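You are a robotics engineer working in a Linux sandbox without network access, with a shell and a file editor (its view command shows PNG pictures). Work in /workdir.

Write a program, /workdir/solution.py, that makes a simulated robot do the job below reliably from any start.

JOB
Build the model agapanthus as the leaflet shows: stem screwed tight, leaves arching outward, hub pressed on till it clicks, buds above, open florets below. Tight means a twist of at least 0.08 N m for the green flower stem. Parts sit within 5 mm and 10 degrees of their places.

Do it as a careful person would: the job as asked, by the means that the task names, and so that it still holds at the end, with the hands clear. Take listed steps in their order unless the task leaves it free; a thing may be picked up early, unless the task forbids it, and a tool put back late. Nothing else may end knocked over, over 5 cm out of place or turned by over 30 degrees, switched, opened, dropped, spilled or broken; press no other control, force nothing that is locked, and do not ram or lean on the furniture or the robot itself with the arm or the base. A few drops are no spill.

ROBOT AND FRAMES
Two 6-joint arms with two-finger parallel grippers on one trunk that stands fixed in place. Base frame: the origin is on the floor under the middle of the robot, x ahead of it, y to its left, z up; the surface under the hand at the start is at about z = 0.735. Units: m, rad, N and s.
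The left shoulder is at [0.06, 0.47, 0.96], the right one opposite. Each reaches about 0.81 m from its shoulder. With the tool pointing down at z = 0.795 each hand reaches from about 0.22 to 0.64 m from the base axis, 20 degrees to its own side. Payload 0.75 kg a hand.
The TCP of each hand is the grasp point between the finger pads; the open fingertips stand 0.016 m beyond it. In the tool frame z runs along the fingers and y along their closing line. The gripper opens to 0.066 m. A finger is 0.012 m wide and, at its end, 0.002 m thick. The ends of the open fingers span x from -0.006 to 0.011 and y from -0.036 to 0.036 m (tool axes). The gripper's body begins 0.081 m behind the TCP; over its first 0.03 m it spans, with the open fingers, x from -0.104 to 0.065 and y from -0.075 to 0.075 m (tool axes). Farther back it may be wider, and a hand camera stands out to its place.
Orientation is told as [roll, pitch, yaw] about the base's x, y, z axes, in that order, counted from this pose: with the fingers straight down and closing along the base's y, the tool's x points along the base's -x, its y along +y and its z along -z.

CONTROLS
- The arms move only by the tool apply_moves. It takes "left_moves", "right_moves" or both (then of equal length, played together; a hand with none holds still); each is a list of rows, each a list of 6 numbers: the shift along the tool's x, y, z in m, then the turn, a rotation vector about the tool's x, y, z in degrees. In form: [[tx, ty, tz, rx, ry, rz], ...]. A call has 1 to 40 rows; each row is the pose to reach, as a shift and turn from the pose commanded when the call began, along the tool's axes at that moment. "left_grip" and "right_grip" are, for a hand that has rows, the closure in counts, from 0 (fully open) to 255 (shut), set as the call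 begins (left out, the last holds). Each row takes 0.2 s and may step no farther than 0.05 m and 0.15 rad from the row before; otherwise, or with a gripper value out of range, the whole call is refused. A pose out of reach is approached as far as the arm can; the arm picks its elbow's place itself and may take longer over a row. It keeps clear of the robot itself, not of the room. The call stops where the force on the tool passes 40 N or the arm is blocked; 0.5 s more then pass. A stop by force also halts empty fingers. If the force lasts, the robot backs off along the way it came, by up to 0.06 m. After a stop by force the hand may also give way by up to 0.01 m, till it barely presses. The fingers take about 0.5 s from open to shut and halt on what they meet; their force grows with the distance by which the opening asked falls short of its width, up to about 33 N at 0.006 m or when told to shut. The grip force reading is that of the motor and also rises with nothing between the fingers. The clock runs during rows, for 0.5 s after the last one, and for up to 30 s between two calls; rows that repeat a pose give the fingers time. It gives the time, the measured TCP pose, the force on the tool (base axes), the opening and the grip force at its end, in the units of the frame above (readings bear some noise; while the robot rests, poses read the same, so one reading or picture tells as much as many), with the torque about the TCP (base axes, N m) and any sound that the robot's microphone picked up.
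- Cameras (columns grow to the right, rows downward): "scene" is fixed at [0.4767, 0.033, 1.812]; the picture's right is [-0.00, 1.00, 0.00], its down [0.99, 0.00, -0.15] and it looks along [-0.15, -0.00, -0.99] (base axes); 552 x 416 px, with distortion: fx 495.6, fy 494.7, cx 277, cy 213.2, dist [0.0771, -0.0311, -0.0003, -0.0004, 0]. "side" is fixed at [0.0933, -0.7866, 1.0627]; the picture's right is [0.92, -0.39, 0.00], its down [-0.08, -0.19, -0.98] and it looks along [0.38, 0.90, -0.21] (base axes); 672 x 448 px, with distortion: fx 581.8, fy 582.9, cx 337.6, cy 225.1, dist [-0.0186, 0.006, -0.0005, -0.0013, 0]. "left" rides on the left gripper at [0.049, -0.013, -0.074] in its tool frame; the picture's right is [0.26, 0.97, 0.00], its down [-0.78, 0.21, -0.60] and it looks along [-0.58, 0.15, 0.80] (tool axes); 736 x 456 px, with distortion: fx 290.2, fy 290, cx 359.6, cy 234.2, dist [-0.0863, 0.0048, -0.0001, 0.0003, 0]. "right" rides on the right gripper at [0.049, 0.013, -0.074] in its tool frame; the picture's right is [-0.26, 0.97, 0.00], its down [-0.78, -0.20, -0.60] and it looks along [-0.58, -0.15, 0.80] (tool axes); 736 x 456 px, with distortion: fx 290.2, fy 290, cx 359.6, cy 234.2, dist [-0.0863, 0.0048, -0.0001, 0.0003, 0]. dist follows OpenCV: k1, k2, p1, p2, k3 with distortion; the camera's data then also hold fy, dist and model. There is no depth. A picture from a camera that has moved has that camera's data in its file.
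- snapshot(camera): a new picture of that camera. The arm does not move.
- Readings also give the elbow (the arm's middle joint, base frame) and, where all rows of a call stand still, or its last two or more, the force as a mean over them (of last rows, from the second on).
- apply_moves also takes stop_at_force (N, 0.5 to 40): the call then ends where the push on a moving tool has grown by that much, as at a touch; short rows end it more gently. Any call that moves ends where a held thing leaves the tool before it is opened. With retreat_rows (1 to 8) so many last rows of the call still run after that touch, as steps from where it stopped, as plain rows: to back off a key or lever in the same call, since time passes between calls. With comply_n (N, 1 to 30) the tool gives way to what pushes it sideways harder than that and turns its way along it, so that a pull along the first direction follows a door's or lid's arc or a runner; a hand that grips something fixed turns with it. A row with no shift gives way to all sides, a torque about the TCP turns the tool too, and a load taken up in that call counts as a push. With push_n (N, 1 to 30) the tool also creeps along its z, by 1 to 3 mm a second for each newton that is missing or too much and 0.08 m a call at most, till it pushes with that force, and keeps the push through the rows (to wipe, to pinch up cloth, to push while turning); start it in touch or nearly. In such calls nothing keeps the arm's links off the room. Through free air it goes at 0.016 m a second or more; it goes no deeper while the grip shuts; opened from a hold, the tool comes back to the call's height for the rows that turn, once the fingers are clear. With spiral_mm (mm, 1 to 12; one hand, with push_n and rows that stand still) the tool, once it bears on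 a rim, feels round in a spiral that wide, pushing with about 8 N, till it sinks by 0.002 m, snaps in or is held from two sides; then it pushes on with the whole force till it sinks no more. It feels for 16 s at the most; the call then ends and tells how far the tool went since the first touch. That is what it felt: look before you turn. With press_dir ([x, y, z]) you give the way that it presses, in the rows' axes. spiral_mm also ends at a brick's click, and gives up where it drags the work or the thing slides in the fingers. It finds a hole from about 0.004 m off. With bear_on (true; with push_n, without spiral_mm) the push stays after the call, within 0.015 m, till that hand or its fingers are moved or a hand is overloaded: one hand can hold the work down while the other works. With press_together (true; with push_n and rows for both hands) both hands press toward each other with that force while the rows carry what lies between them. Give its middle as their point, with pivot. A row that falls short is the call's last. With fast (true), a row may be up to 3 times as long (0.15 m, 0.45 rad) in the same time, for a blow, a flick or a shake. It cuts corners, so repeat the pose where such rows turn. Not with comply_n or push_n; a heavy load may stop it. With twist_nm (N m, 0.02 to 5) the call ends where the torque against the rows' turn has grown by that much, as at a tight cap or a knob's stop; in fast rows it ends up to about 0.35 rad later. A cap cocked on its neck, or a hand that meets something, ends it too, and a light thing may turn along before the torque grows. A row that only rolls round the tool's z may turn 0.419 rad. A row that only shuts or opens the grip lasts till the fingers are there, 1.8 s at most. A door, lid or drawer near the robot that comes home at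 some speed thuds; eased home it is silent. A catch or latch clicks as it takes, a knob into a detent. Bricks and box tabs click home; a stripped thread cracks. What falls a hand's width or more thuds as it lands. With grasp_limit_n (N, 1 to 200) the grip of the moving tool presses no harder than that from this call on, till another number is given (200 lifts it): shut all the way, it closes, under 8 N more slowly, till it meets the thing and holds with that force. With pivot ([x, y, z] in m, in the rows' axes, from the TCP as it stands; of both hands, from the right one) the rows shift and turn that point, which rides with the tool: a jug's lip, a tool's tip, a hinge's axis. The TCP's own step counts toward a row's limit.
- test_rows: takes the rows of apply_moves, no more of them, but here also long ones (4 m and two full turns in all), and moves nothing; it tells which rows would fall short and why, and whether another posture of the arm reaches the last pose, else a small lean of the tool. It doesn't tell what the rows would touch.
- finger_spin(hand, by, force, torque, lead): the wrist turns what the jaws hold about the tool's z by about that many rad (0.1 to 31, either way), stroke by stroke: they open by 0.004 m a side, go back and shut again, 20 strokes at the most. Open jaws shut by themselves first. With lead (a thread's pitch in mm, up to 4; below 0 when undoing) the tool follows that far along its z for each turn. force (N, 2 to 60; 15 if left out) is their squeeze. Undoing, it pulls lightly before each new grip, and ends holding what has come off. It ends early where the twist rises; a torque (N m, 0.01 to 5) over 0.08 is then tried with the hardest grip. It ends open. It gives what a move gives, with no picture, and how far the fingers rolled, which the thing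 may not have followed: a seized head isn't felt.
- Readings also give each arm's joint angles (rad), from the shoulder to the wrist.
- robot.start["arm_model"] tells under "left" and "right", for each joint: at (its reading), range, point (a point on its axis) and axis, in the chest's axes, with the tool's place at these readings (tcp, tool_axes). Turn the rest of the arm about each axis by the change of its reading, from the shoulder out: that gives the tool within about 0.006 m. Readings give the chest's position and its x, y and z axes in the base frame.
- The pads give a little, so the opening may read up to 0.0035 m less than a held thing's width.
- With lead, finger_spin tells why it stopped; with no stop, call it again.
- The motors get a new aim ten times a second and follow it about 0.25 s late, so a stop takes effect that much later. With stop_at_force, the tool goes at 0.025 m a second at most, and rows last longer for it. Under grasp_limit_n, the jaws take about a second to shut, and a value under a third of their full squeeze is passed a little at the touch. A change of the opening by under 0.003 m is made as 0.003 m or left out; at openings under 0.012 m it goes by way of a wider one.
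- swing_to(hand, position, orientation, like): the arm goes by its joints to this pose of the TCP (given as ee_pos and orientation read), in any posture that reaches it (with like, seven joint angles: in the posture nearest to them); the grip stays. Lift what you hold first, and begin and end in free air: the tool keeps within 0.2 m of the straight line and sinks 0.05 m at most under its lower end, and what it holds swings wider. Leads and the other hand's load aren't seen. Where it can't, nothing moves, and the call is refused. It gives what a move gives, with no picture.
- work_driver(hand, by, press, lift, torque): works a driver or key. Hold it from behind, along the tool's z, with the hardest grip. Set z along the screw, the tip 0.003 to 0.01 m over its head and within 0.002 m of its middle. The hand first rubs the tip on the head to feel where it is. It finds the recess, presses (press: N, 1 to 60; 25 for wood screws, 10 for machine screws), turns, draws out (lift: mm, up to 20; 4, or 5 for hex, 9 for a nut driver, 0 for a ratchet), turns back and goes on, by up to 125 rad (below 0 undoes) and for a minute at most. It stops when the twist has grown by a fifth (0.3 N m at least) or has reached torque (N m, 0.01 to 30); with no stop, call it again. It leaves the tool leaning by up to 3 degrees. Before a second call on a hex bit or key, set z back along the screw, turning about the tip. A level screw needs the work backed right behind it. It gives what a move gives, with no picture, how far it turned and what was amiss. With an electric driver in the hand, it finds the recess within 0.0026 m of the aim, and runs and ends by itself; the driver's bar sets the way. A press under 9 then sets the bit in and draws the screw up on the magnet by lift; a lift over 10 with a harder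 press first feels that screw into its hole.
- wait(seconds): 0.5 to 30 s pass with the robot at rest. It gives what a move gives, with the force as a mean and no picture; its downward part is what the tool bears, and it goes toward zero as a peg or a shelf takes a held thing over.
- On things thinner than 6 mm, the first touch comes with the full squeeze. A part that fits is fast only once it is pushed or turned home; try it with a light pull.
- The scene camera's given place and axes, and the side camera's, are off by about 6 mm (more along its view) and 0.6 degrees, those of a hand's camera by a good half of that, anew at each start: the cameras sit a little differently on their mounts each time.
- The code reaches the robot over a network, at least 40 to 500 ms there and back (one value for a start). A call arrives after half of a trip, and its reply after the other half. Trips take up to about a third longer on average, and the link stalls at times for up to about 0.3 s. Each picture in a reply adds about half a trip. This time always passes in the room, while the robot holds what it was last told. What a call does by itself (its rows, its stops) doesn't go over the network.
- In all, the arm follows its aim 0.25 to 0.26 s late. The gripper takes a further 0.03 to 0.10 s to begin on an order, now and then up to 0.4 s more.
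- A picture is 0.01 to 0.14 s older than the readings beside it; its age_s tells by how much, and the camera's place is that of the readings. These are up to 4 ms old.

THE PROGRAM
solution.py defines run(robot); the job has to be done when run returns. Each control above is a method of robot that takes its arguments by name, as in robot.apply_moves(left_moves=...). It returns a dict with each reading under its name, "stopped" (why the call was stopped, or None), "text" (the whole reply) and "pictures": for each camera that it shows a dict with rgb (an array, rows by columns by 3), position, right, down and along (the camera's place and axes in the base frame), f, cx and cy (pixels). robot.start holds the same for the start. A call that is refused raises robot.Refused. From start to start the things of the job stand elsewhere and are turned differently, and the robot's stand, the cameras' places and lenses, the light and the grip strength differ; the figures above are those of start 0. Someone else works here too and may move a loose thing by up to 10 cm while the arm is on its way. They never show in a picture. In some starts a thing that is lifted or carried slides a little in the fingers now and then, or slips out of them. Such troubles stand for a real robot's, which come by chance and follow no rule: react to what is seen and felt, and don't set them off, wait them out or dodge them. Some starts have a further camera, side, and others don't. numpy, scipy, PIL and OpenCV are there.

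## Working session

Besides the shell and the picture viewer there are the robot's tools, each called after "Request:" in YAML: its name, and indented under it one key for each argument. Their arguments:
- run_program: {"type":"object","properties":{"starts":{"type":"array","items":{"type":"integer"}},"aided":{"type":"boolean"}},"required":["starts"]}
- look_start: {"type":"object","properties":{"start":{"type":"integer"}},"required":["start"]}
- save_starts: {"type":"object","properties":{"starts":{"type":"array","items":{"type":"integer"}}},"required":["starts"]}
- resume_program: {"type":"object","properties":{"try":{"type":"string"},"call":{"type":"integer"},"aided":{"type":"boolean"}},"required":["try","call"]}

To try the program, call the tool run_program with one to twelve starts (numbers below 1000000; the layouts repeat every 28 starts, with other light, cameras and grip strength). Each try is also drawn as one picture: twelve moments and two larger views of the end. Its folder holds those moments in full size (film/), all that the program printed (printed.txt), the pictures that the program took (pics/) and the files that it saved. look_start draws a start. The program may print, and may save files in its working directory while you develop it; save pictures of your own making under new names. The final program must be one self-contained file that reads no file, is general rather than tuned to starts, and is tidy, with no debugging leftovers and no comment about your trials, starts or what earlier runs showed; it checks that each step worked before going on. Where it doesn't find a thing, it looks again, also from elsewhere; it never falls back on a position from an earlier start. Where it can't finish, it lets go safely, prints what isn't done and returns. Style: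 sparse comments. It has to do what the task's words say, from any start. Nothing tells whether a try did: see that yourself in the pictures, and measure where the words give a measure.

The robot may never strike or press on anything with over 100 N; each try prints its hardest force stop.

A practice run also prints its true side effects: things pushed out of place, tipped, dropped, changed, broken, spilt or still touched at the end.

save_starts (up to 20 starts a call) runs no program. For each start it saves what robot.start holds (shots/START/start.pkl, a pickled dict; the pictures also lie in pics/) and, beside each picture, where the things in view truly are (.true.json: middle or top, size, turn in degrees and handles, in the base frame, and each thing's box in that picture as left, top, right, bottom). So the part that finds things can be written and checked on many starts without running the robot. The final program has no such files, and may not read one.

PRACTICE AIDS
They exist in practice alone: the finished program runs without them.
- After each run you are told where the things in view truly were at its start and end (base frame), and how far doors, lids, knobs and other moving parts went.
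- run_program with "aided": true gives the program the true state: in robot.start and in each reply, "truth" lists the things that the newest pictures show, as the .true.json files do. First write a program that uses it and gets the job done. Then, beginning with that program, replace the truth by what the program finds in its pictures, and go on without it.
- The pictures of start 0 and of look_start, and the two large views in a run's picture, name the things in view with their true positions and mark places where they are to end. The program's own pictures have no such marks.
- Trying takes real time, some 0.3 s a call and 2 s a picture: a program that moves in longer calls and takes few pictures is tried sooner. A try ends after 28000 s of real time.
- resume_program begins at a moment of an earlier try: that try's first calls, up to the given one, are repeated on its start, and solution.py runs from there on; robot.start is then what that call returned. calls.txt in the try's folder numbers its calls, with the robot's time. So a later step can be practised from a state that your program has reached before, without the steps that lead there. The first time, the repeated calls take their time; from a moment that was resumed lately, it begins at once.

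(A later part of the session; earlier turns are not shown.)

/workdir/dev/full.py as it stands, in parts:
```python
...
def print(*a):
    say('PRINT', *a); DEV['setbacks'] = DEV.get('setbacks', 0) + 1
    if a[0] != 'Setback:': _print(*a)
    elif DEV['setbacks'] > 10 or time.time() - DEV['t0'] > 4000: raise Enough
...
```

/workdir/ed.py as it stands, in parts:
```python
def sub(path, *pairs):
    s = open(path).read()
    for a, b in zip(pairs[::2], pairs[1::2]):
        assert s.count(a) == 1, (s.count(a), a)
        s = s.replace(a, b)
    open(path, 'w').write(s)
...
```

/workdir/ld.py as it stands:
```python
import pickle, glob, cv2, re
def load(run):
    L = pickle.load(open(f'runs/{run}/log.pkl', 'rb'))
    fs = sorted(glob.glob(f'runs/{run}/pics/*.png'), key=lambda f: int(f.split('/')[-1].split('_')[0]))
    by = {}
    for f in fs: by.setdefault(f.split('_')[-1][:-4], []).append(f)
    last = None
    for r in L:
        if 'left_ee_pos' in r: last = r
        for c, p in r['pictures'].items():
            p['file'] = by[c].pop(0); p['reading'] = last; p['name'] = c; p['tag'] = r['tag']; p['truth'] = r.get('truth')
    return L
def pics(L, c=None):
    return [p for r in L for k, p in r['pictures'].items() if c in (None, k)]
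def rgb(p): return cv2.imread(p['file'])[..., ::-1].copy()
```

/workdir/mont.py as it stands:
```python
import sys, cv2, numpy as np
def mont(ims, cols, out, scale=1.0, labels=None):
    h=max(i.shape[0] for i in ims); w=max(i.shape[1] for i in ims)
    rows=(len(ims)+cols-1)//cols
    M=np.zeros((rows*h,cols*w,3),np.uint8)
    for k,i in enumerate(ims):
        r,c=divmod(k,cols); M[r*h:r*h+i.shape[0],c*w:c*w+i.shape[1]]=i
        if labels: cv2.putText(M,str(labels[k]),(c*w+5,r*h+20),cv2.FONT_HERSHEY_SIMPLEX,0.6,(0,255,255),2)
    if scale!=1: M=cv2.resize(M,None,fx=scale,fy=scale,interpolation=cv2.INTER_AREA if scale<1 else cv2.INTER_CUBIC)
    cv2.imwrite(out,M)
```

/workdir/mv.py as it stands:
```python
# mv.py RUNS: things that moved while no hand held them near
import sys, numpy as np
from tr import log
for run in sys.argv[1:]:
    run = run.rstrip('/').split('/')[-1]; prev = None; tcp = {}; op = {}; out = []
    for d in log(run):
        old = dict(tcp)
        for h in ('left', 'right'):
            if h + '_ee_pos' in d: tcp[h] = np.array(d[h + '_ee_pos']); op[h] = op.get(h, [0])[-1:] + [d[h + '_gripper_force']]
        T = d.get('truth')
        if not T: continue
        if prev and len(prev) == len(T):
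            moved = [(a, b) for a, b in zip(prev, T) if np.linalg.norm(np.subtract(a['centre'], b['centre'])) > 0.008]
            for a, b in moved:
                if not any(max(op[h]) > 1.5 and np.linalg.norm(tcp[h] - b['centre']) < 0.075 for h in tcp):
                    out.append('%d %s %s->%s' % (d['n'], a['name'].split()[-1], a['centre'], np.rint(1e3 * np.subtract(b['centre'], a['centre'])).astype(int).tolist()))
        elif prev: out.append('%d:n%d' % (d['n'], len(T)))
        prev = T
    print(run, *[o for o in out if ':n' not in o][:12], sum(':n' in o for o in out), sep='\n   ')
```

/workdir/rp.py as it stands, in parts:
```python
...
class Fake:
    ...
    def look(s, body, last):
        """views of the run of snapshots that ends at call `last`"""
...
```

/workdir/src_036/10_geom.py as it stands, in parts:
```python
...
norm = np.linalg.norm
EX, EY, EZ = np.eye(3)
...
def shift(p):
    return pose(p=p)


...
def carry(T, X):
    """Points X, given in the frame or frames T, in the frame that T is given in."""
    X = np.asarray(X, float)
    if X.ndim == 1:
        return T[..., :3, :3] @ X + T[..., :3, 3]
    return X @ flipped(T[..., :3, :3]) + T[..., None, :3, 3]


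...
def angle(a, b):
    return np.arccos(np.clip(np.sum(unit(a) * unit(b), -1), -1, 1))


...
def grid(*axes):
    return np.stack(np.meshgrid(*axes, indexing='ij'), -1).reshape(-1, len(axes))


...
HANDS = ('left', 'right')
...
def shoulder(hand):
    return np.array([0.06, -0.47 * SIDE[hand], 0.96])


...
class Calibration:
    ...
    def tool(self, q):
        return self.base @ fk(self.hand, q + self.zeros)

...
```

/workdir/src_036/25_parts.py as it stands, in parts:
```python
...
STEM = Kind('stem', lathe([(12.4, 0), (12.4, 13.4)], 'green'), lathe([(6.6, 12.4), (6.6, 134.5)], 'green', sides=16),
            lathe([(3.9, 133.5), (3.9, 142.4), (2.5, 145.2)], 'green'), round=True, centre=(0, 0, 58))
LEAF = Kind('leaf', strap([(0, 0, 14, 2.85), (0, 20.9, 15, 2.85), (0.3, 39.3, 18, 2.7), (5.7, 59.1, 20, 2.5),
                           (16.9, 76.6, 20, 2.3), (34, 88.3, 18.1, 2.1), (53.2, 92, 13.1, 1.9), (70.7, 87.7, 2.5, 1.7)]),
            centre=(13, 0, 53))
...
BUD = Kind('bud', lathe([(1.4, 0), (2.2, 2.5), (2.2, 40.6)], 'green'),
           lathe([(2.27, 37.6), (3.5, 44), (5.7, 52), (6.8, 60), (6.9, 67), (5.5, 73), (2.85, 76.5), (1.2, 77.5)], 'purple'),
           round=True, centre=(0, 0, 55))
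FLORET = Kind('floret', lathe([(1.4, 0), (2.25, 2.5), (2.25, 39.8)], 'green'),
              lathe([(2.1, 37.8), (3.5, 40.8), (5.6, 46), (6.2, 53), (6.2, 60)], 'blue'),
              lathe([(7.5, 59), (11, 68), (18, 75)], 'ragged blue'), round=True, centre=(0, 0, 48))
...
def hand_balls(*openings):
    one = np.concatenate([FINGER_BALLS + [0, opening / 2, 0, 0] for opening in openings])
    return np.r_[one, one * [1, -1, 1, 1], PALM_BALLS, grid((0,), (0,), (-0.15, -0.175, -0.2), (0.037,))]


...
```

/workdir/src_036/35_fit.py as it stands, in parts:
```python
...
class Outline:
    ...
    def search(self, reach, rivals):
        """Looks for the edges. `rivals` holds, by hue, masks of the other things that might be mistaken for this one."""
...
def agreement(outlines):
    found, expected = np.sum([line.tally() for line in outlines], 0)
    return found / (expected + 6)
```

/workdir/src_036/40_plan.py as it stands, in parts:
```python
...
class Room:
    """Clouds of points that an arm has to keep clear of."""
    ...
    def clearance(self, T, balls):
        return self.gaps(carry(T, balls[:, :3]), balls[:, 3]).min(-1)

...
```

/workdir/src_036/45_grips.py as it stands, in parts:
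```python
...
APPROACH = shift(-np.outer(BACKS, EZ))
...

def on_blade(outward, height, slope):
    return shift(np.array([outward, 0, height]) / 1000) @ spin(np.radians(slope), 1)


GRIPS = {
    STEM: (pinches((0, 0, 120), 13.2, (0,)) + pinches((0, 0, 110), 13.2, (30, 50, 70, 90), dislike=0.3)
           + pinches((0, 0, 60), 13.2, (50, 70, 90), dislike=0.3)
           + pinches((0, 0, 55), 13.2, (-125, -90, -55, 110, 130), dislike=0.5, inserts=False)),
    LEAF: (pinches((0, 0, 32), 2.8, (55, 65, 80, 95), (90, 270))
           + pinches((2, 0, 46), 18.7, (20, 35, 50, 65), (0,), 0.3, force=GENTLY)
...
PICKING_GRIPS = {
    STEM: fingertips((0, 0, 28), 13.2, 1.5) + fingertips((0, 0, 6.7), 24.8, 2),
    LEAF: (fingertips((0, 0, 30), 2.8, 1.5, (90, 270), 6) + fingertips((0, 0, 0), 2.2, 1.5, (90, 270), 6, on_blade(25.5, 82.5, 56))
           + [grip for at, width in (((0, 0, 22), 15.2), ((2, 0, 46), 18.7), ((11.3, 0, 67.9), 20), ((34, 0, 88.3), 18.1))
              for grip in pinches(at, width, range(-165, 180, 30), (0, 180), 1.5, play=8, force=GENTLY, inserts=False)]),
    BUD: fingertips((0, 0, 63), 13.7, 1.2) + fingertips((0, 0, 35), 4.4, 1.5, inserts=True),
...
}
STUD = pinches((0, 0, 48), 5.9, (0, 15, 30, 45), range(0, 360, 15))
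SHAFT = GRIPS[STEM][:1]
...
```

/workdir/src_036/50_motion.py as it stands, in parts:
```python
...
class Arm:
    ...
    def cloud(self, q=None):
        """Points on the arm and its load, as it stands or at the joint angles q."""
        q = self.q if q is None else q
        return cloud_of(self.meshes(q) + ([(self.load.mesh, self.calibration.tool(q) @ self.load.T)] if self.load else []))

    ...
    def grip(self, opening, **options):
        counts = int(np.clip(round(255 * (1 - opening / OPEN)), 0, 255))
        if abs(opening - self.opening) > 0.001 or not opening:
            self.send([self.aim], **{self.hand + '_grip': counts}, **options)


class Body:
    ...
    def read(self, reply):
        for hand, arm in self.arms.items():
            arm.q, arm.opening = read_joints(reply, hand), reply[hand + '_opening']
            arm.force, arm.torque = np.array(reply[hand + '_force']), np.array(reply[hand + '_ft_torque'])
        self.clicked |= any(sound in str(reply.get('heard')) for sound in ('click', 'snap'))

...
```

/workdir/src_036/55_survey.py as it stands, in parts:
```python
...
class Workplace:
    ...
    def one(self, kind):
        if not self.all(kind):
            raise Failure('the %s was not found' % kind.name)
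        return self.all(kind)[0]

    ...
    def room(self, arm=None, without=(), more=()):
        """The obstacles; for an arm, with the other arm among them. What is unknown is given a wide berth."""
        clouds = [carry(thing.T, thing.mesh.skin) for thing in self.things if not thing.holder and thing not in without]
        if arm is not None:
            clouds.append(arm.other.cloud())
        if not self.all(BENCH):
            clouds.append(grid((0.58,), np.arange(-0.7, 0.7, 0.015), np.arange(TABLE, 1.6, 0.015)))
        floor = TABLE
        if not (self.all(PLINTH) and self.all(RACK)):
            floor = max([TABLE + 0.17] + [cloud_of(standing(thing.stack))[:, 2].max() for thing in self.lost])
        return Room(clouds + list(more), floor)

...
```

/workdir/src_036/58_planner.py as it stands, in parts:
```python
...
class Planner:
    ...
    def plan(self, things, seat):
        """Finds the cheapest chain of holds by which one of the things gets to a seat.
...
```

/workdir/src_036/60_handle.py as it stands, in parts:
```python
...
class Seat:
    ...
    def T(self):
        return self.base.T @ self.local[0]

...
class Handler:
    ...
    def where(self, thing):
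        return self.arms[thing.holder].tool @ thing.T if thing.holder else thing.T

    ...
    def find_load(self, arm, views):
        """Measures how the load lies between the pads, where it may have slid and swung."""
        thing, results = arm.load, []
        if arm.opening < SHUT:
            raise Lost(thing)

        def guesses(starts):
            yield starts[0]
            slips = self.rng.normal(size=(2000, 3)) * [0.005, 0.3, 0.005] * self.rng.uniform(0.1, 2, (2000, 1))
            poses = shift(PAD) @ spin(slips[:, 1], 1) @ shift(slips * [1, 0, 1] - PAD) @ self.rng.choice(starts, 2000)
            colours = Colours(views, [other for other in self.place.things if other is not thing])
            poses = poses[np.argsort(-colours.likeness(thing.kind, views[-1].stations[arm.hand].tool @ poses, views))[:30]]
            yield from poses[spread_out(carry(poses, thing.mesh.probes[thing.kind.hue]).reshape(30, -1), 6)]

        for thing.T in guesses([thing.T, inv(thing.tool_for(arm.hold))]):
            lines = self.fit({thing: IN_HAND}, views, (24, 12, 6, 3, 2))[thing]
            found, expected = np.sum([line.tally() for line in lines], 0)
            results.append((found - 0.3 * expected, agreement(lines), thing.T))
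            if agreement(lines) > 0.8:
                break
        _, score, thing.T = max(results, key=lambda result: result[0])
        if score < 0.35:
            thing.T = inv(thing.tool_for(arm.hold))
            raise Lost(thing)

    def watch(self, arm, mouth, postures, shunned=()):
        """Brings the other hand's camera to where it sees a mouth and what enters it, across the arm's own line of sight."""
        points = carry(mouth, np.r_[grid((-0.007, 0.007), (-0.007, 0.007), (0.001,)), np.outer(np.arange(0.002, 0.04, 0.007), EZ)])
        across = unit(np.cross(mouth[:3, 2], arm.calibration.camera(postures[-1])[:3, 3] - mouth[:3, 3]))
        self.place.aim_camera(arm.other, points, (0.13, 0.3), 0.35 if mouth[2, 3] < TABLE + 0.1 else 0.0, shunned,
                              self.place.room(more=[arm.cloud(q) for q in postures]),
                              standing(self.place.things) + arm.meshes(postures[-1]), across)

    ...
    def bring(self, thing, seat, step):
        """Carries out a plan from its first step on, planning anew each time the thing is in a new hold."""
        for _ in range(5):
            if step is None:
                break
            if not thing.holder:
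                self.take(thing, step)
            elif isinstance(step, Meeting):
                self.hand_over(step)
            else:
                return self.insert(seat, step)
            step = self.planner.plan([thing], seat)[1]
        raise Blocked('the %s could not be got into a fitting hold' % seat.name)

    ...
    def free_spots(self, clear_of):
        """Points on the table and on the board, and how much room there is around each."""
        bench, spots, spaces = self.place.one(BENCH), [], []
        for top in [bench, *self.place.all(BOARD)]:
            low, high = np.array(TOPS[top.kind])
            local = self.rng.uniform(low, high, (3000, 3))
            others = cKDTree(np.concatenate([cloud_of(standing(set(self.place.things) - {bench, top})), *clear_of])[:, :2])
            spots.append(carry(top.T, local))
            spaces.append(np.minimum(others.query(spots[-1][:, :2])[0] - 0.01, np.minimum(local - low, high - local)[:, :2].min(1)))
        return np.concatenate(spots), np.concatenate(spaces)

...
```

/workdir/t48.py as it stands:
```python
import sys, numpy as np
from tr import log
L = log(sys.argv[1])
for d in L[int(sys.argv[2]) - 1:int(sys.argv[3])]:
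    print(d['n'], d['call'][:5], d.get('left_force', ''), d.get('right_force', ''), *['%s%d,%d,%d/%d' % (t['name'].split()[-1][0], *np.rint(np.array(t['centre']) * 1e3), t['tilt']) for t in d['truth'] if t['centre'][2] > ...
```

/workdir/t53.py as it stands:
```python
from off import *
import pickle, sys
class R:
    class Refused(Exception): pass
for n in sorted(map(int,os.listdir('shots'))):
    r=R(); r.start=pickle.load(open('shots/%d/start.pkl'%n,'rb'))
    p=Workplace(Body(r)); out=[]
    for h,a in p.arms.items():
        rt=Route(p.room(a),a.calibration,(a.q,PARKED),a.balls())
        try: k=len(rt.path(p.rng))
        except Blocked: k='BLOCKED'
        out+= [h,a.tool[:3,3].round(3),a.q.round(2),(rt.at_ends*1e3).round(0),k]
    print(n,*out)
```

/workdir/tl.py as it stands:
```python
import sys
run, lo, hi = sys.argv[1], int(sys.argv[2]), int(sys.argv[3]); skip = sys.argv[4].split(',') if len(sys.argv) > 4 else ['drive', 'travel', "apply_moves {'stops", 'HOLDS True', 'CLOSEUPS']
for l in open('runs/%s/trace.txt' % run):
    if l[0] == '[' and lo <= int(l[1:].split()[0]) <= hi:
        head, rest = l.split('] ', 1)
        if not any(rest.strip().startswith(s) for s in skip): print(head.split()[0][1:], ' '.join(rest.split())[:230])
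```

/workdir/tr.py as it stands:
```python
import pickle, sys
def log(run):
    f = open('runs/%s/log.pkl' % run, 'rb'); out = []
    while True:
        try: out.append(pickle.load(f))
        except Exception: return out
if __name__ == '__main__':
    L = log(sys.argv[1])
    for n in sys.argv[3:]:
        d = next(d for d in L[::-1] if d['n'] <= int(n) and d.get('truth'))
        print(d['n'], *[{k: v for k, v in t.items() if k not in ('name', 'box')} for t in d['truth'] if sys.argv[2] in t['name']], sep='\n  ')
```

View /workdir/v/a.png

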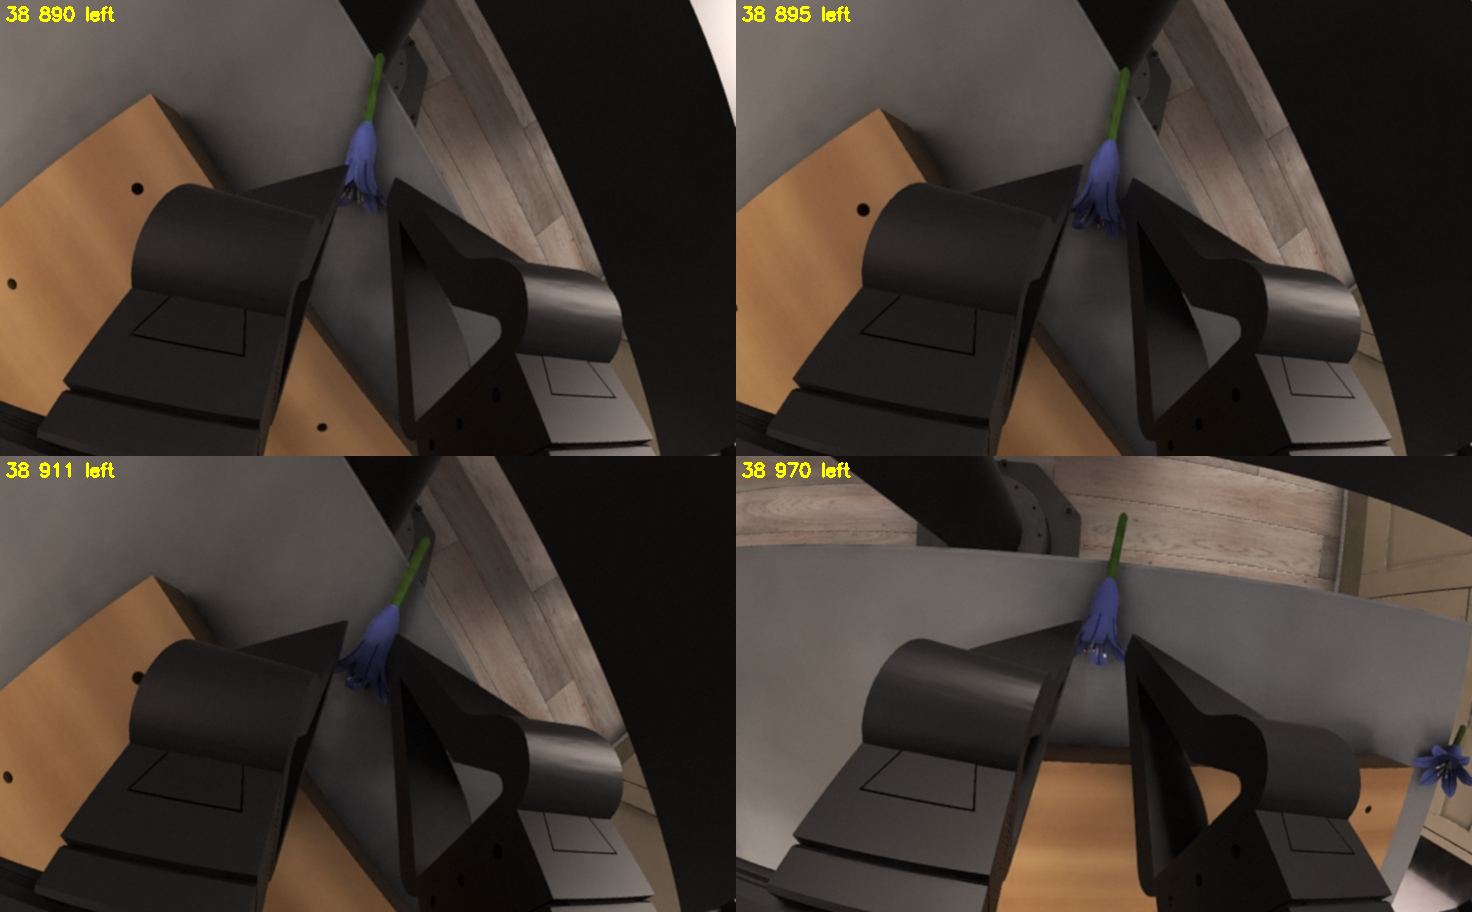

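```bash
cd /workdir; cat > t56.py <<'E'
from off import *
import re, collections
use=collections.Counter()
for f in glob.glob('runs/03[3-9]_*/trace.txt'):
    for l in open(f):
        if m:=re.search(r'TAKE (\w+) .* (left|right) (\d+) [\d.]+$',l): use[m.group(1),int(m.group(3))]+=1
for kind in (FLORET,BUD,LEAF,STEM):
    out=[]
    for i,g in enumerate(GRIPS[kind]+PICKING_GRIPS.get(kind,[])):
        R=cKDTree(kind.mesh.skin); f=lambda T,o:(lambda b:(R.query(carry(T,b[:,:3]))[0]-b[:,3]).min()*1e3)(hand_balls(o))
        a=f(g.tool@shift(-np.outer(np.linspace(0,.036,13),EZ)),g.opening); c=f(g.tool,g.width)
        if a<1.0 or use[kind.name,i]: out.append('%d(l%d) %.1f/%.1f x%d'%(i,round(np.degrees(angle(-g.tool[:3,2],EZ))),a,c,use[kind.name,i]))
    print(kind.name,' | '.join(out))
E
python t56.py
```

```text
floret 0(l55) 3.5/-0.6 x3 | 5(l80) 3.4/-0.3 x55 | 6(l95) 3.4/-0.4 x4 | 7(l110) 3.4/-0.4 x1 | 10(l80) 3.4/-0.3 x10 | 15(l130) 3.7/-0.6 x1 | 17(l135) 3.7/-0.4 x1 | 18(l45) -4.8/-4.8 x7 | 19(l60) -0.1/-2.0 x30 | 20(l75) 1.1/-0.9 x23 | 21(l90) 1.3/-0.9 x17 | 22(l105) 1.2/-0.9 x8 | 25(l45) -2.6/-4.1 x0 | 26(l60) 0.4/-1.7 x5 | 27(l75) 0.7/-0.9 x0 | 28(l90) 0.8/-0.9 x12 | 29(l105) 0.7/-1.0 x1 | 32(l45) -1.4/-2.8 x0 | 33(l60) 0.4/-1.6 x2 | 35(l90) 1.2/-0.8 x1 | 36(l105) 1.1/-0.8 x2 | 39(l45) -0.5/-2.6 x0 | 40(l60) 0.4/-1.6 x0 | 41(l75) 0.7/-1.3 x0 | 42(l90) 0.8/-0.7 x0 | 43(l105) 0.7/-0.7 x0 | 47(l60) 1.8/-0.6 x1 | 50(l105) 1.7/-0.8 x1
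bud 0(l45) 3.6/-1.0 x3 | 1(l55) 4.2/-0.6 x3 | 2(l65) 4.2/-0.7 x1 | 5(l0) 3.9/-1.0 x73 | 6(l25) 3.8/-0.7 x39 | 7(l50) 3.8/-0.2 x44 | 8(l75) 3.8/-0.7 x19 | 28(l45) 0.8/-1.2 x0 | 35(l45) 0.6/-1.0 x0
leaf 1(l55) 2.1/-2.1 x15 | 3(l65) 3.0/-1.8 x1 | 8(l20) 3.3/-0.7 x20 | 9(l35) 3.3/-0.8 x2 | 12(l0) 3.9/-0.8 x1 | 14(l15) 3.9/-0.5 x37 | 16(l30) 3.9/-0.4 x3 | 17(l30) 3.9/-0.7 x3 | 19(l45) 3.9/-0.7 x5 | 20(l0) 3.9/-0.4 x19 | 24(l30) 3.9/-0.3 x6 | 27(l61) 2.2/-1.6 x7 | 31(l94) 3.9/-1.0 x1 | 35(l74) 3.0/-1.6 x8 | 48(l45) -0.8/-3.2 x0 | 49(l45) -0.8/-3.2 x0 | 62(l45) -0.5/-2.2 x0 | 63(l45) -0.5/-2.2 x0 | 76(l67) -0.9/-3.0 x0 | 77(l67) -1.2/-3.0 x0 | 81(l82) 1.4/-1.1 x1 | 86(l106) 0.9/-0.9 x0 | 87(l106) 0.9/-0.8 x0 | 88(l113) -1.2/-3.3 x0 | 89(l113) -1.2/-3.3 x0 | 90(l67) -0.2/-1.6 x0 | 91(l67) -0.2/-1.6 x0 | 100(l106) 0.6/-1.0 x0 | 101(l106) 0.6/-0.9 x0 | 102(l113) -2.1/-4.3 x0 | 103(l113) -2.1/-4.3 x0 | 107(l135) 2.5/-1.3 x1 | 111(l75) 0.6/-0.8 x0 | 113(l45) -5.6/-5.6 x0 | 115(l15) 0.9/-1.0 x0 | 116(l15) 0.7/-1.1 x0 | 118(l45) -5.4/-5.4 x0 | 176(l165) -8.8/-8.8 x0 | 178(l135) -0.5/-0.8 x0 | 197(l135) -3.8/-3.8 x0 | 198(l165) 2.8/-0.8 x1 | 199(l165) -9.2/-9.2 x0
stem 0(l0) 3.9/-1.0 x14 | 1(l30) 3.9/-0.6 x13 | 2(l50) 3.9/-1.1 x4 | 18(l120) 0.8/-0.7 x0 | 19(l135) -1.7/-2.9 x0 | 25(l120) -0.1/-1.3 x0 | 26(l135) -1.9/-3.4 x0
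```

View /workdir/v/b.png

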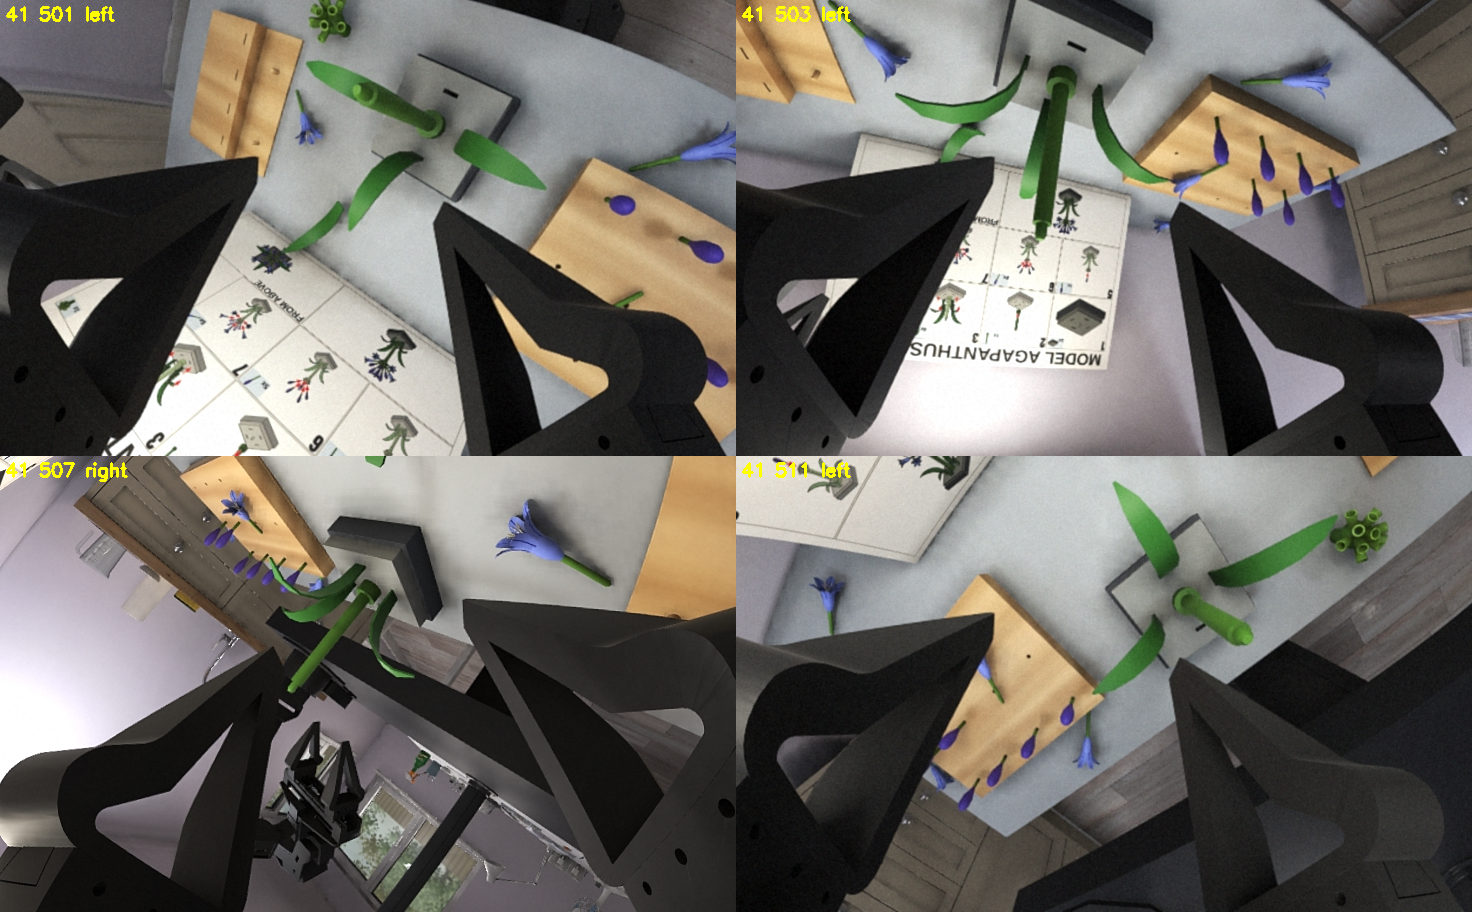

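```bash
cd /workdir; for x in 036_start39:1063:16 036_start30:1055:45 036_start26:1285:45 036_start27:383:30; do IFS=: read r n k <<<$x; echo == $x; python tl.py $r $((n-k)) $((n+12)) | cut -c1-140; done; python mv.py runs/036_start{25,26,27,30,38,39,41}
```

```text
== 036_start39:1063:16
1048 confirm True 0.86 floret [372.7 182.1 944.1] z[-0.65 -0.66 0.37] yaw -135
1048 POINT floret16_1048
1048 TAKE floret [333.8 524.5 736.5] z[0.19 0.96 0.22] yaw 142 left 33 1.8
1051 measure [0.83] floret [333.7 524.2 736.5] z[0.19 0.95 0.23] yaw 141
1054 measure [0.85] floret [333.6 524.4 735.9] z[0.19 0.96 0.22] yaw 143
1058 measure [0.88] floret [333.6 524.4 736. ] z[0.19 0.96 0.22] yaw 143
1063 grip left 0.0
1063 PRINT Setback: the fingers missed the floret
1063 POINT recover_1063
1066 POINT floret16_1066
1066 TAKE floret [333.6 524.4 736. ] z[0.19 0.96 0.22] yaw 143 left 33 1.9
1069 measure [0.75] floret [332.4 527.8 735.9] z[0.34 0.92 0.19] yaw 138
1072 measure [0.82] floret [332.2 529.1 736.1] z[0.36 0.91 0.21] yaw 135
== 036_start30:1055:45
1013 measure [0.88] floret [684.6 476.3 736.8] z[-0.82 -0.53 0.21] yaw -24
1015 measure [0.91] floret [683.8 477.8 737.9] z[-0.81 -0.55 0.2 ] yaw -25
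1018 grip left 0.011
1020 measure [0.9] floret [53.4 -0.3 24.8] z[-0.96 0. -0.28] yaw 84 in left
1020 INSERT floret left 0.5
1022 measure [0.86] hub [308. 140.6 909.7] z[ 0. -0. 1.] yaw 111
1027 measure [0.92] floret [52.2 0.3 27.6] z[-0.96 0. -0.28] yaw 84 in left
1027 measure [0.91 0.73] floret [52.1 0.3 27.7] z[-0.96 0. -0.28] yaw 84 in left hub [307.9 140.7 909.5] z[0. 0. 1.] yaw 111
1027 sight aside 3.4 over mouth 15.5 turn 0.3
1031 measure [0.92 0.83] floret [52.2 0.3 27.6] z[-0.96 -0. -0.28] yaw 84 in left hub [308.1 141. 909.3] z[0. 0. 1.] yaw 111
1031 sight aside 1.1 over mouth 6.7 turn 0.7
1039 measure [0.93 0.82] floret [52.2 0.2 27.7] z[-0.96 0. -0.28] yaw 84 in left hub [307.9 141. 909.3] z[0. 0. 1.] yaw 111
1039 sight aside 0.5 over mouth 1.9 turn 0.6
1042 measure [0.91 0.77] floret [52.2 0.1 27.6] z[-0.96 0. -0.28] yaw 84 in left hub [307.8 140.9 909.4] z[0. 0. 1.] yaw 111
1042 sight aside 0.7 over mouth -5.3 turn 0.1
1045 measure [0.89 0.86] floret [52.2 -0.1 27.5] z[-0.96 0.01 -0.28] yaw 84 in left hub [307.9 140.8 909.5] z[0. 0. 1.] yaw 111
1045 sight aside 0.8 over mouth -11.2 turn 0.1
1048 measure [0.87 0.82] floret [52.2 -0.2 27.4] z[-0.96 0.01 -0.28] yaw 84 in left hub [308.3 140.2 909.5] z[0. 0. 1.] yaw 111
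1048 sight aside 0.7 over mouth -14.0 turn 0.0
1052 confirm True 0.9 floret [304.3 151.3 944. ] z[-0.4 0.83 0.39] yaw 111
1052 POINT floret13_1052
1052 TAKE floret [361.9 630. 732.7] z[-0.93 -0.29 0.21] yaw 116 left 20 2.0
1055 measure [0.] floret [361.9 630. 732.7] z[-0.93 -0.29 0.21] yaw 116
1055 measure [0.22] floret [363.4 622.4 732.1] z[-0.93 -0.35 0.15] yaw 117
1055 PRINT Setback: the floret is not where it should be
1055 POINT recover_1055
1066 confirm False 0.28 floret [361.9 630. 732.7] z[-0.93 -0.29 0.21] yaw 116
1066 FORGET floret [361.9 630. 732.7] z[-0.93 -0.29 0.21] yaw 116
1066 confirm False 0.27 floret [361.9 630. 732.7] z[-0.93 -0.29 0.21] yaw 116
1066 ADD floret [338. 611. 736.6] z[-0.91 -0.36 0.22] yaw 102
== 036_start26:1285:45
1241 measure [0.86] floret [555.1 309.9 737.1] z[0.76 0.62 0.21] yaw -58
1244 grip left 0.0114
1246 measure [0.9] floret [53.7 0.2 27. ] z[-0.97 -0. -0.25] yaw -85 in left
1246 INSERT floret left 1.2
1248 measure [0.62] hub [346.6 54.6 910.2] z[ 0. -0. 1.] yaw -40
1251 measure [0.91] floret [52.8 0.3 27.5] z[-0.97 -0. -0.26] yaw -84 in left
1251 measure [0.91 0.62] floret [52.7 0.3 27.5] z[-0.97 -0. -0.26] yaw -84 in left hub [346.4 54.5 910.3] z[ 0. -0. 1.] yaw -40
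1251 sight aside 1.9 over mouth 16.6 turn 0.8
1254 measure [0.91 0.64] floret [52.7 0.3 27.7] z[-0.96 -0. -0.27] yaw -84 in left hub [346.2 54.6 910.3] z[ 0. -0. 1.] yaw -40
1254 sight aside 1.1 over mouth 6.5 turn 0.7
1262 measure [0.9 0.54] floret [52.8 0.3 27.5] z[-0.97 -0. -0.26] yaw -84 in left hub [346.3 54.6 910.3] z[ 0. -0. 1.] yaw -40
1262 measure [0.89 0.5 ] floret [52.8 0.3 27.5] z[-0.96 -0. -0.26] yaw -84 in left hub [346.3 54.6 910.3] z[ 0. -0. 1.] yaw -40
1262 sight aside 0.4 over mouth 2.3 turn 0.8
1265 measure [0.91 0.73] floret [52.6 0.4 28. ] z[-0.96 -0.01 -0.27] yaw -84 in left hub [346.1 54.5 910.3] z[ 0. -0. 1.] yaw -40
1265 sight aside 1.2 over mouth -2.3 turn 0.4
1268 measure [0.89 0.72] floret [52.7 0.3 27.8] z[-0.96 -0.01 -0.26] yaw -84 in left hub [345.9 54.6 910.1] z[ 0. -0. 1.] yaw -41
1268 sight aside 0.9 over mouth -6.0 turn 0.3
1271 measure [0.89 0.78] floret [52.7 0.3 27.7] z[-0.97 -0. -0.26] yaw -84 in left hub [346.1 54.8 910.1] z[ 0. -0. 1.] yaw -40
1271 sight aside 0.6 over mouth -9.9 turn 0.2
1274 measure [0.86 0.8 ] floret [52.5 0.4 28.1] z[-0.96 -0.01 -0.27] yaw -84 in left hub [346.2 54.7 910.1] z[ 0. -0. 1.] yaw -40
1274 sight aside 1.1 over mouth -13.2 turn 1.0
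1278 confirm True 0.91 floret [333.3 55.5 945.2] z[-0.94 0.09 0.32] yaw 176
1278 HOLDS False floret [0.6 1.3 9.4]
1285 confirm True 0.9 floret [333.1 55.5 945.2] z[-0.94 0.08 0.33] yaw 176
1285 HOLDS False floret [0.5 1.5 9.1]
1285 PRINT Setback: the floret is not where it should be
1285 POINT recover_1285
1296 confirm True 0.95 plinth [345.9 54.3 734.9] z[ 0. -0. 1.] yaw 67
1296 confirm True 0.78 floret [334.6 52.7 945. ] z[-0.94 0.09 0.34] yaw 176
== 036_start27:383:30
355 measure [0.87] leaf [58.5 24.2 40.3] z[-0.78 -0.48 -0.4 ] yaw 115 in left
355 measure [0.85 0.96] leaf [58.5 24.3 40.6] z[-0.78 -0.48 -0.4 ] yaw 115 in left plinth [353.7 196.2 734.7] z[0. 0. 1.] yaw 2
355 sight aside 2.0 over mouth 12.9 turn 4.1
358 measure [0.85 0.94] leaf [58.2 24.1 40.9] z[-0.78 -0.48 -0.4 ] yaw 114 in left plinth [353.8 196.2 734.6] z[0. 0. 1.] yaw 2
358 sight aside 1.2 over mouth 7.9 turn 0.5
362 measure [0.82 0.94] leaf [58.9 24.5 40.3] z[-0.78 -0.48 -0.39] yaw 115 in left plinth [353.7 196.3 734.6] z[ 0. -0. 1.] yaw 2
362 sight aside 0.3 over mouth 1.5 turn 0.7
365 measure [0.82 0.96] leaf [59. 24.7 40.6] z[-0.78 -0.49 -0.4 ] yaw 115 in left plinth [353.7 196.3 734.7] z[ 0. -0. 1.] yaw 2
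365 sight aside 1.5 over mouth -2.4 turn 0.6
368 measure [0.85 0.96] leaf [59.3 24.7 40. ] z[-0.78 -0.48 -0.39] yaw 115 in left plinth [353.8 196.4 734.7] z[ 0. -0. 1.] yaw 2
368 sight aside 0.5 over mouth -7.4 turn 0.3
371 measure [0.84 0.93] leaf [59.6 25. 40. ] z[-0.78 -0.49 -0.38] yaw 115 in left plinth [353.7 196.4 734.7] z[ 0. -0. 1.] yaw 2
371 sight aside 0.8 over mouth -11.0 turn 0.8
374 measure [0.82 0.96] leaf [59.6 25.1 39.8] z[-0.78 -0.49 -0.38] yaw 115 in left plinth [353.8 196.5 734.7] z[ 0. -0. 1.] yaw 2
374 sight aside 0.3 over mouth -15.6 turn 0.3
378 confirm True 0.93 leaf [385.5 197.8 759.6] z[0.06 0. 1. ] yaw 2
378 POINT leaf4_378
378 TAKE leaf [436.2 -86.5 739.4] z[-0. -0. 1.] yaw -120 left 1 0.9
382 measure [0.] leaf [434.7 -89.5 739.4] z[-0. -0. 1.] yaw -119
382 measure [0.] leaf [434.7 -89.4 739.4] z[-0. -0. 1.] yaw -119
383 PRINT Setback: the leaf is not where it should be
383 POINT recover_383
393 confirm True 0.96 leaf rack [ 455.3 -102.3 735. ] z[0. 0. 1.] yaw -30
393 confirm True 0.97 leaf [434. -89.6 739.5] z[-0. 0. 1.] yaw -120
393 confirm True 0.96 leaf [ 477.3 -114.8 739.7] z[-0. 0. 1.] yaw -120
393 confirm True 0.97 leaf [ 520.5 -140.1 739.7] z[-0. 0. 1.] yaw -120
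036_start25
   0
036_start26
   0
036_start27
   0
036_start30
   1053 floret [0.326, 0.615, 0.745]->[-23, -19, 0]
   0
036_start38
   0
036_start39
   0
036_start41
   0
```

```bash
cd /workdir && python t48.py 036_start26 1274 1286 | tail -8 | cut -c1-200; cat > e_.py <<'E'
from ed import *
sub('src/55_survey.py', """            clouds.append(grid((0.58,), np.arange""", """            front = max(0.58, *(each.cloud()[:, 0].max() + 0.015 for each in self.arms.values()))
            clouds.append(grid((front,), np.arange""")
sub('src/60_handle.py', """        for _ in range(5):
            if step is None:
                break
""", """        for _ in range(8):
            if step is None:
                self.watch(arm := self.arms[thing.holder], self.where(thing), [arm.q])
                self.find_load(arm, self.body.look(*HANDS))
                step = self.planner.plan([thing], seat)[1]
            if step is None:
                break
""", '''and how much room there is around each."""''', '''and how much room within easy reach there is around each."""''',
"""            spaces.append(np.minimum(others.query(spots[-1][:, :2])[0] - 0.01, np.minimum(local - low, high - local)[:, :2].min(1)))
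""", """            spaces.append(np.min([others.query(spots[-1][:, :2])[0] - 0.01, *(local - low).T[:2], *(high - local).T[:2],
                                  0.6 - np.minimum(*(norm((spots[-1] - shoulder(hand))[:, :2], axis=1) for hand in HANDS))], 0))
""")
sub('src/45_grips.py', """STUD = pinches""", """PICKING_GRIPS = {kind: clear_of_part(kind, grips) for kind, grips in PICKING_GRIPS.items()}
STUD = pinches""", """def on_blade(""", """def clear_of_part(kind, grips):
    part = Room([kind.mesh.skin], -1)
    return [grip for grip in grips if part.clearance(grip.tool @ APPROACH, hand_balls(grip.opening)).min() > -0.0003]


def on_blade(""")
E
python e_.py
cat > t57.py <<'E'
from rp import *
import re
# all find_load calls with several hypotheses right after a take
for run in sys.argv[1:]:
    run=run.split('/')[-1]; L=open('runs/%s/trace.txt'%run).read().split('\n'); last=None
    groups=[]
    for l in L:
        m=re.match(r'\[(\d+) .*?\] +(\w+) (.*)',l)
        if not m: continue
        n,tag,rest=int(m.group(1)),m.group(2),' '.join(m.group(3).split())
        if tag=='measure' and re.search(r' in (left|right)',rest):
            v=[float(x) for x in re.findall(r'-?\d+\.?\d*',rest.split(' in ')[0].split(']',1)[1])]; a=float(re.findall(r'[\d.]+',rest)[0]); name=rest.split('] ')[1].split()[0]
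            if groups and groups[-1][0]==n: groups[-1][3].append((a,v))
            else: groups.append([n,name,re.search(r' in (left|right)',rest).group(1),[(a,v)]])
    sw=lambda v: round(np.degrees(np.arctan2(v[3],v[5])))
    for g,h in zip(groups,groups[1:]):
        if len(g[3])>2 or len(g[3])==2 and abs(sw(g[3][0][1])-sw(g[3][1][1]))>3:
            best=max(g[3]); 
            if abs(sw(best[1])-sw(g[3][0][1]))>4: print(run,g[0],g[1],'first',g[3][0][0],sw(g[3][0][1]),'best',best[0],sw(best[1]),'| next',h[0],h[1],h[2]==g[2],max(h[3])[0],sw(max(h[3])[1]))
E
python t57.py runs/03[3-6]_*
```

```text
1279 apply [0.6, 0.3, 1.0] [0.5, 1.4, -0.2] p350,59,761/0 b324,43,979/38 b328,80,980/37 b359,87,980/37 b359,31,980/37 b380,58,979/38 b351,62,989/6 f300,62,958/71 f332,16,958/69 f339,104,958/68 f389,84
1280 apply [1.8, -1.0, 1.5] [-0.1, 0.3, 0.0] p350,59,761/0 b324,43,979/38 b328,80,980/37 b359,87,980/37 b359,31,980/37 b380,58,979/38 b351,62,989/6 f300,62,958/71 f332,16,958/69 f339,104,958/68 f389,8
1281 snaps   p350,59,761/0 b324,43,979/38 b328,80,980/37 b359,87,980/37 b359,31,980/37 b380,58,979/38 b351,62,989/6 f300,62,958/71 f332,16,958/69 f339,104,958/68 f389,84,958/69 f385,29,958/68
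1282 apply [2.2, -1.8, 0.7] [-0.2, 1.0, 0.7] p350,59,761/0 b324,43,979/38 b328,80,980/37 b359,87,980/37 b359,31,980/37 b380,58,979/38 b351,62,989/6 f300,62,958/71 f332,16,958/69 f339,104,958/68 f389,8
1283 snaps   p350,59,761/0 b324,43,979/38 b328,80,980/37 b359,87,980/37 b359,31,980/37 b380,58,979/38 b351,62,989/6 f300,62,958/71 f332,16,958/69 f339,104,958/68 f389,84,958/69 f385,29,958/68
1284 apply [-1.8, -0.2, -1.0] [-0.1, 0.6, 0.0] p350,59,761/0 b324,43,979/38 b328,80,980/37 b359,87,980/37 b359,31,980/37 b380,58,979/38 b351,62,989/6 f300,62,958/71 f332,16,958/69 f339,104,958/68 f389
1285 snaps   p350,59,761/0 b324,43,979/38 b328,80,980/37 b359,87,980/37 b359,31,980/37 b380,58,979/38 b351,62,989/6 f300,62,958/71 f332,16,958/69 f339,104,958/68 f389,84,958/69 f385,29,958/68
1286 wait [-1.2, 0.5, -1.1] [-0.2, 0.2, -0.1] p350,59,761/0 b324,43,979/38 b328,80,980/37 b359,87,980/37 b359,31,980/37 b380,58,979/38 b351,62,989/6 f300,62,958/71 f332,16,958/69 f339,104,958/68 f389,
033_start0 689 bud first 0.39 -104 best 0.54 -95 | next 695 bud True 0.84 -104
033_start0 1078 floret first 0.75 -96 best 0.78 -121 | next 1082 floret True 0.78 -97
033_start0 1131 floret first 0.77 -96 best 0.81 -84 | next 1134 floret True 0.82 -95
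033_start12 238 leaf first 0.78 -125 best 0.79 -119 | next 243 leaf True 0.92 -126
033_start2 491 leaf first 0.52 -166 best 0.62 -175 | next 499 leaf True 0.63 -166
033_start2 499 leaf first 0.34 -174 best 0.63 -166 | next 502 leaf True 0.64 -166
033_start2 705 bud first 0.54 180 best 0.61 -179 | next 710 bud True 0.73 179
033_start9 878 floret first 0.63 -74 best 0.88 -54 | next 885 floret True 0.88 -71
034_start11 1339 bud first 0.44 -130 best 0.81 -135 | next 1344 bud True 0.93 -137
035_start17 308 leaf first 0.93 179 best 0.93 -180 | next 316 leaf True 0.91 -180
035_start18 255 leaf first 0.78 -124 best 0.8 -110 | next 260 leaf True 0.83 -126
035_start18 304 leaf first 0.65 -114 best 0.71 -142 | next 309 leaf True 0.84 -126
035_start21 558 bud first 0.72 -106 best 0.8 -96 | next 563 bud True 0.79 -115
035_start21 703 bud first 0.71 -122 best 0.77 -136 | next 730 bud True 0.79 -109
035_start21 730 bud first 0.77 -115 best 0.79 -109 | next 735 bud True 0.75 -125
035_start22 982 floret first 0.76 -125 best 0.88 -83 | next 987 floret True 0.8 -131
035_start23 1072 floret first 0.62 -75 best 0.87 -53 | next 1078 floret True 0.9 -70
035_start23 1078 floret first 0.75 -61 best 0.9 -70 | next 1082 floret True 0.89 -72
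035_start24 68 floret first 0.67 89 best 0.68 84 | next 115 stem True 0.94 179
036_start26 423 leaf first 0.79 -127 best 0.83 -142 | next 489 leaf True 0.82 63
036_start27 318 leaf first 0.56 97 best 0.62 103 | next 323 leaf True 0.68 107
036_start27 418 leaf first 0.7 -129 best 0.71 -137 | next 443 leaf False 0.93 180
036_start39 474 leaf first 0.79 -78 best 0.88 -121 | next 479 leaf True 0.74 -93
036_start39 479 leaf first 0.5 -82 best 0.74 -93 | next 482 leaf True 0.69 -93
036_start39 1080 floret first 0.78 -119 best 0.8 -126 | next 1086 floret True 0.84 -120
036_start41 236 leaf first 0.55 -110 best 0.71 -90 | next 241 leaf True 0.57 -96
036_start41 256 leaf first 0.54 -122 best 0.72 -111 | next 263 leaf True 0.86 -101
```

```bash
cd /workdir && cat > e_.py <<'E'
from ed import *
sub('src/60_handle.py', """            results.append((found - 0.3 * expected, agreement(lines), thing.T))
            if agreement(lines) > 0.8:
""", """            results.append(((found - 0.3 * expected) * (1 if results else 1.3), agreement(lines), thing.T))
            # In a single view, many wrong swings fit as well as the right one.
            if agreement(lines) > (0.5 if len(views) == len(results) == 1 else 0.8):
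""")
E
python e_.py; python t53.py | grep -c BLOCKED; python t53.py | grep "^42\|^83" | cut -c1-100;  (time OMP_NUM_THREADS=1 python mock.py 028_start5) 2>&1 | tail -8
```

```text
0
42 left [0.489 0.344 0.98 ] [0.28 0.33 1.39 0.   1.43 0.28] [11. 30.] 64 right [ 0.351 -0.042  1.001
83 left [0.464 0.323 1.003] [ 0.35  0.26  1.42 -0.    1.48  0.35] [10. 30.] 65 right [ 0.28  -0.073 
028_start5 cpu 60 t 1013 calls 392 pics 366 [ 0.37 -0.06] slide[-0.08 -0.01] R0:0.0 st:0.0 | R20:0.1 le:0.6 | R14:0.5 le:0.2 | R14:0.4 le:0.2 | R8:0.2 le:0.2 | R0:0.4 hu:0.1 | L7:0.3 bu:0.1 | L7:0.3 bu:0.1 | L8:0.4 bu:1.0 | L5:0.0 bu:0.0 | L8:0.4 bu:0.2 | L6:0.2 bu:0.1 | L5:0.2 fl:0.7 | L20:0.1 fl:0.5 | L26:0.2 >2 fl:0.5 | L19:1.2 fl:0.5 | L19:1.4 fl:0.4 | <The agapanthus is built.>

real	1m0.679s
user	1m0.325s
sys	0m0.052s
```

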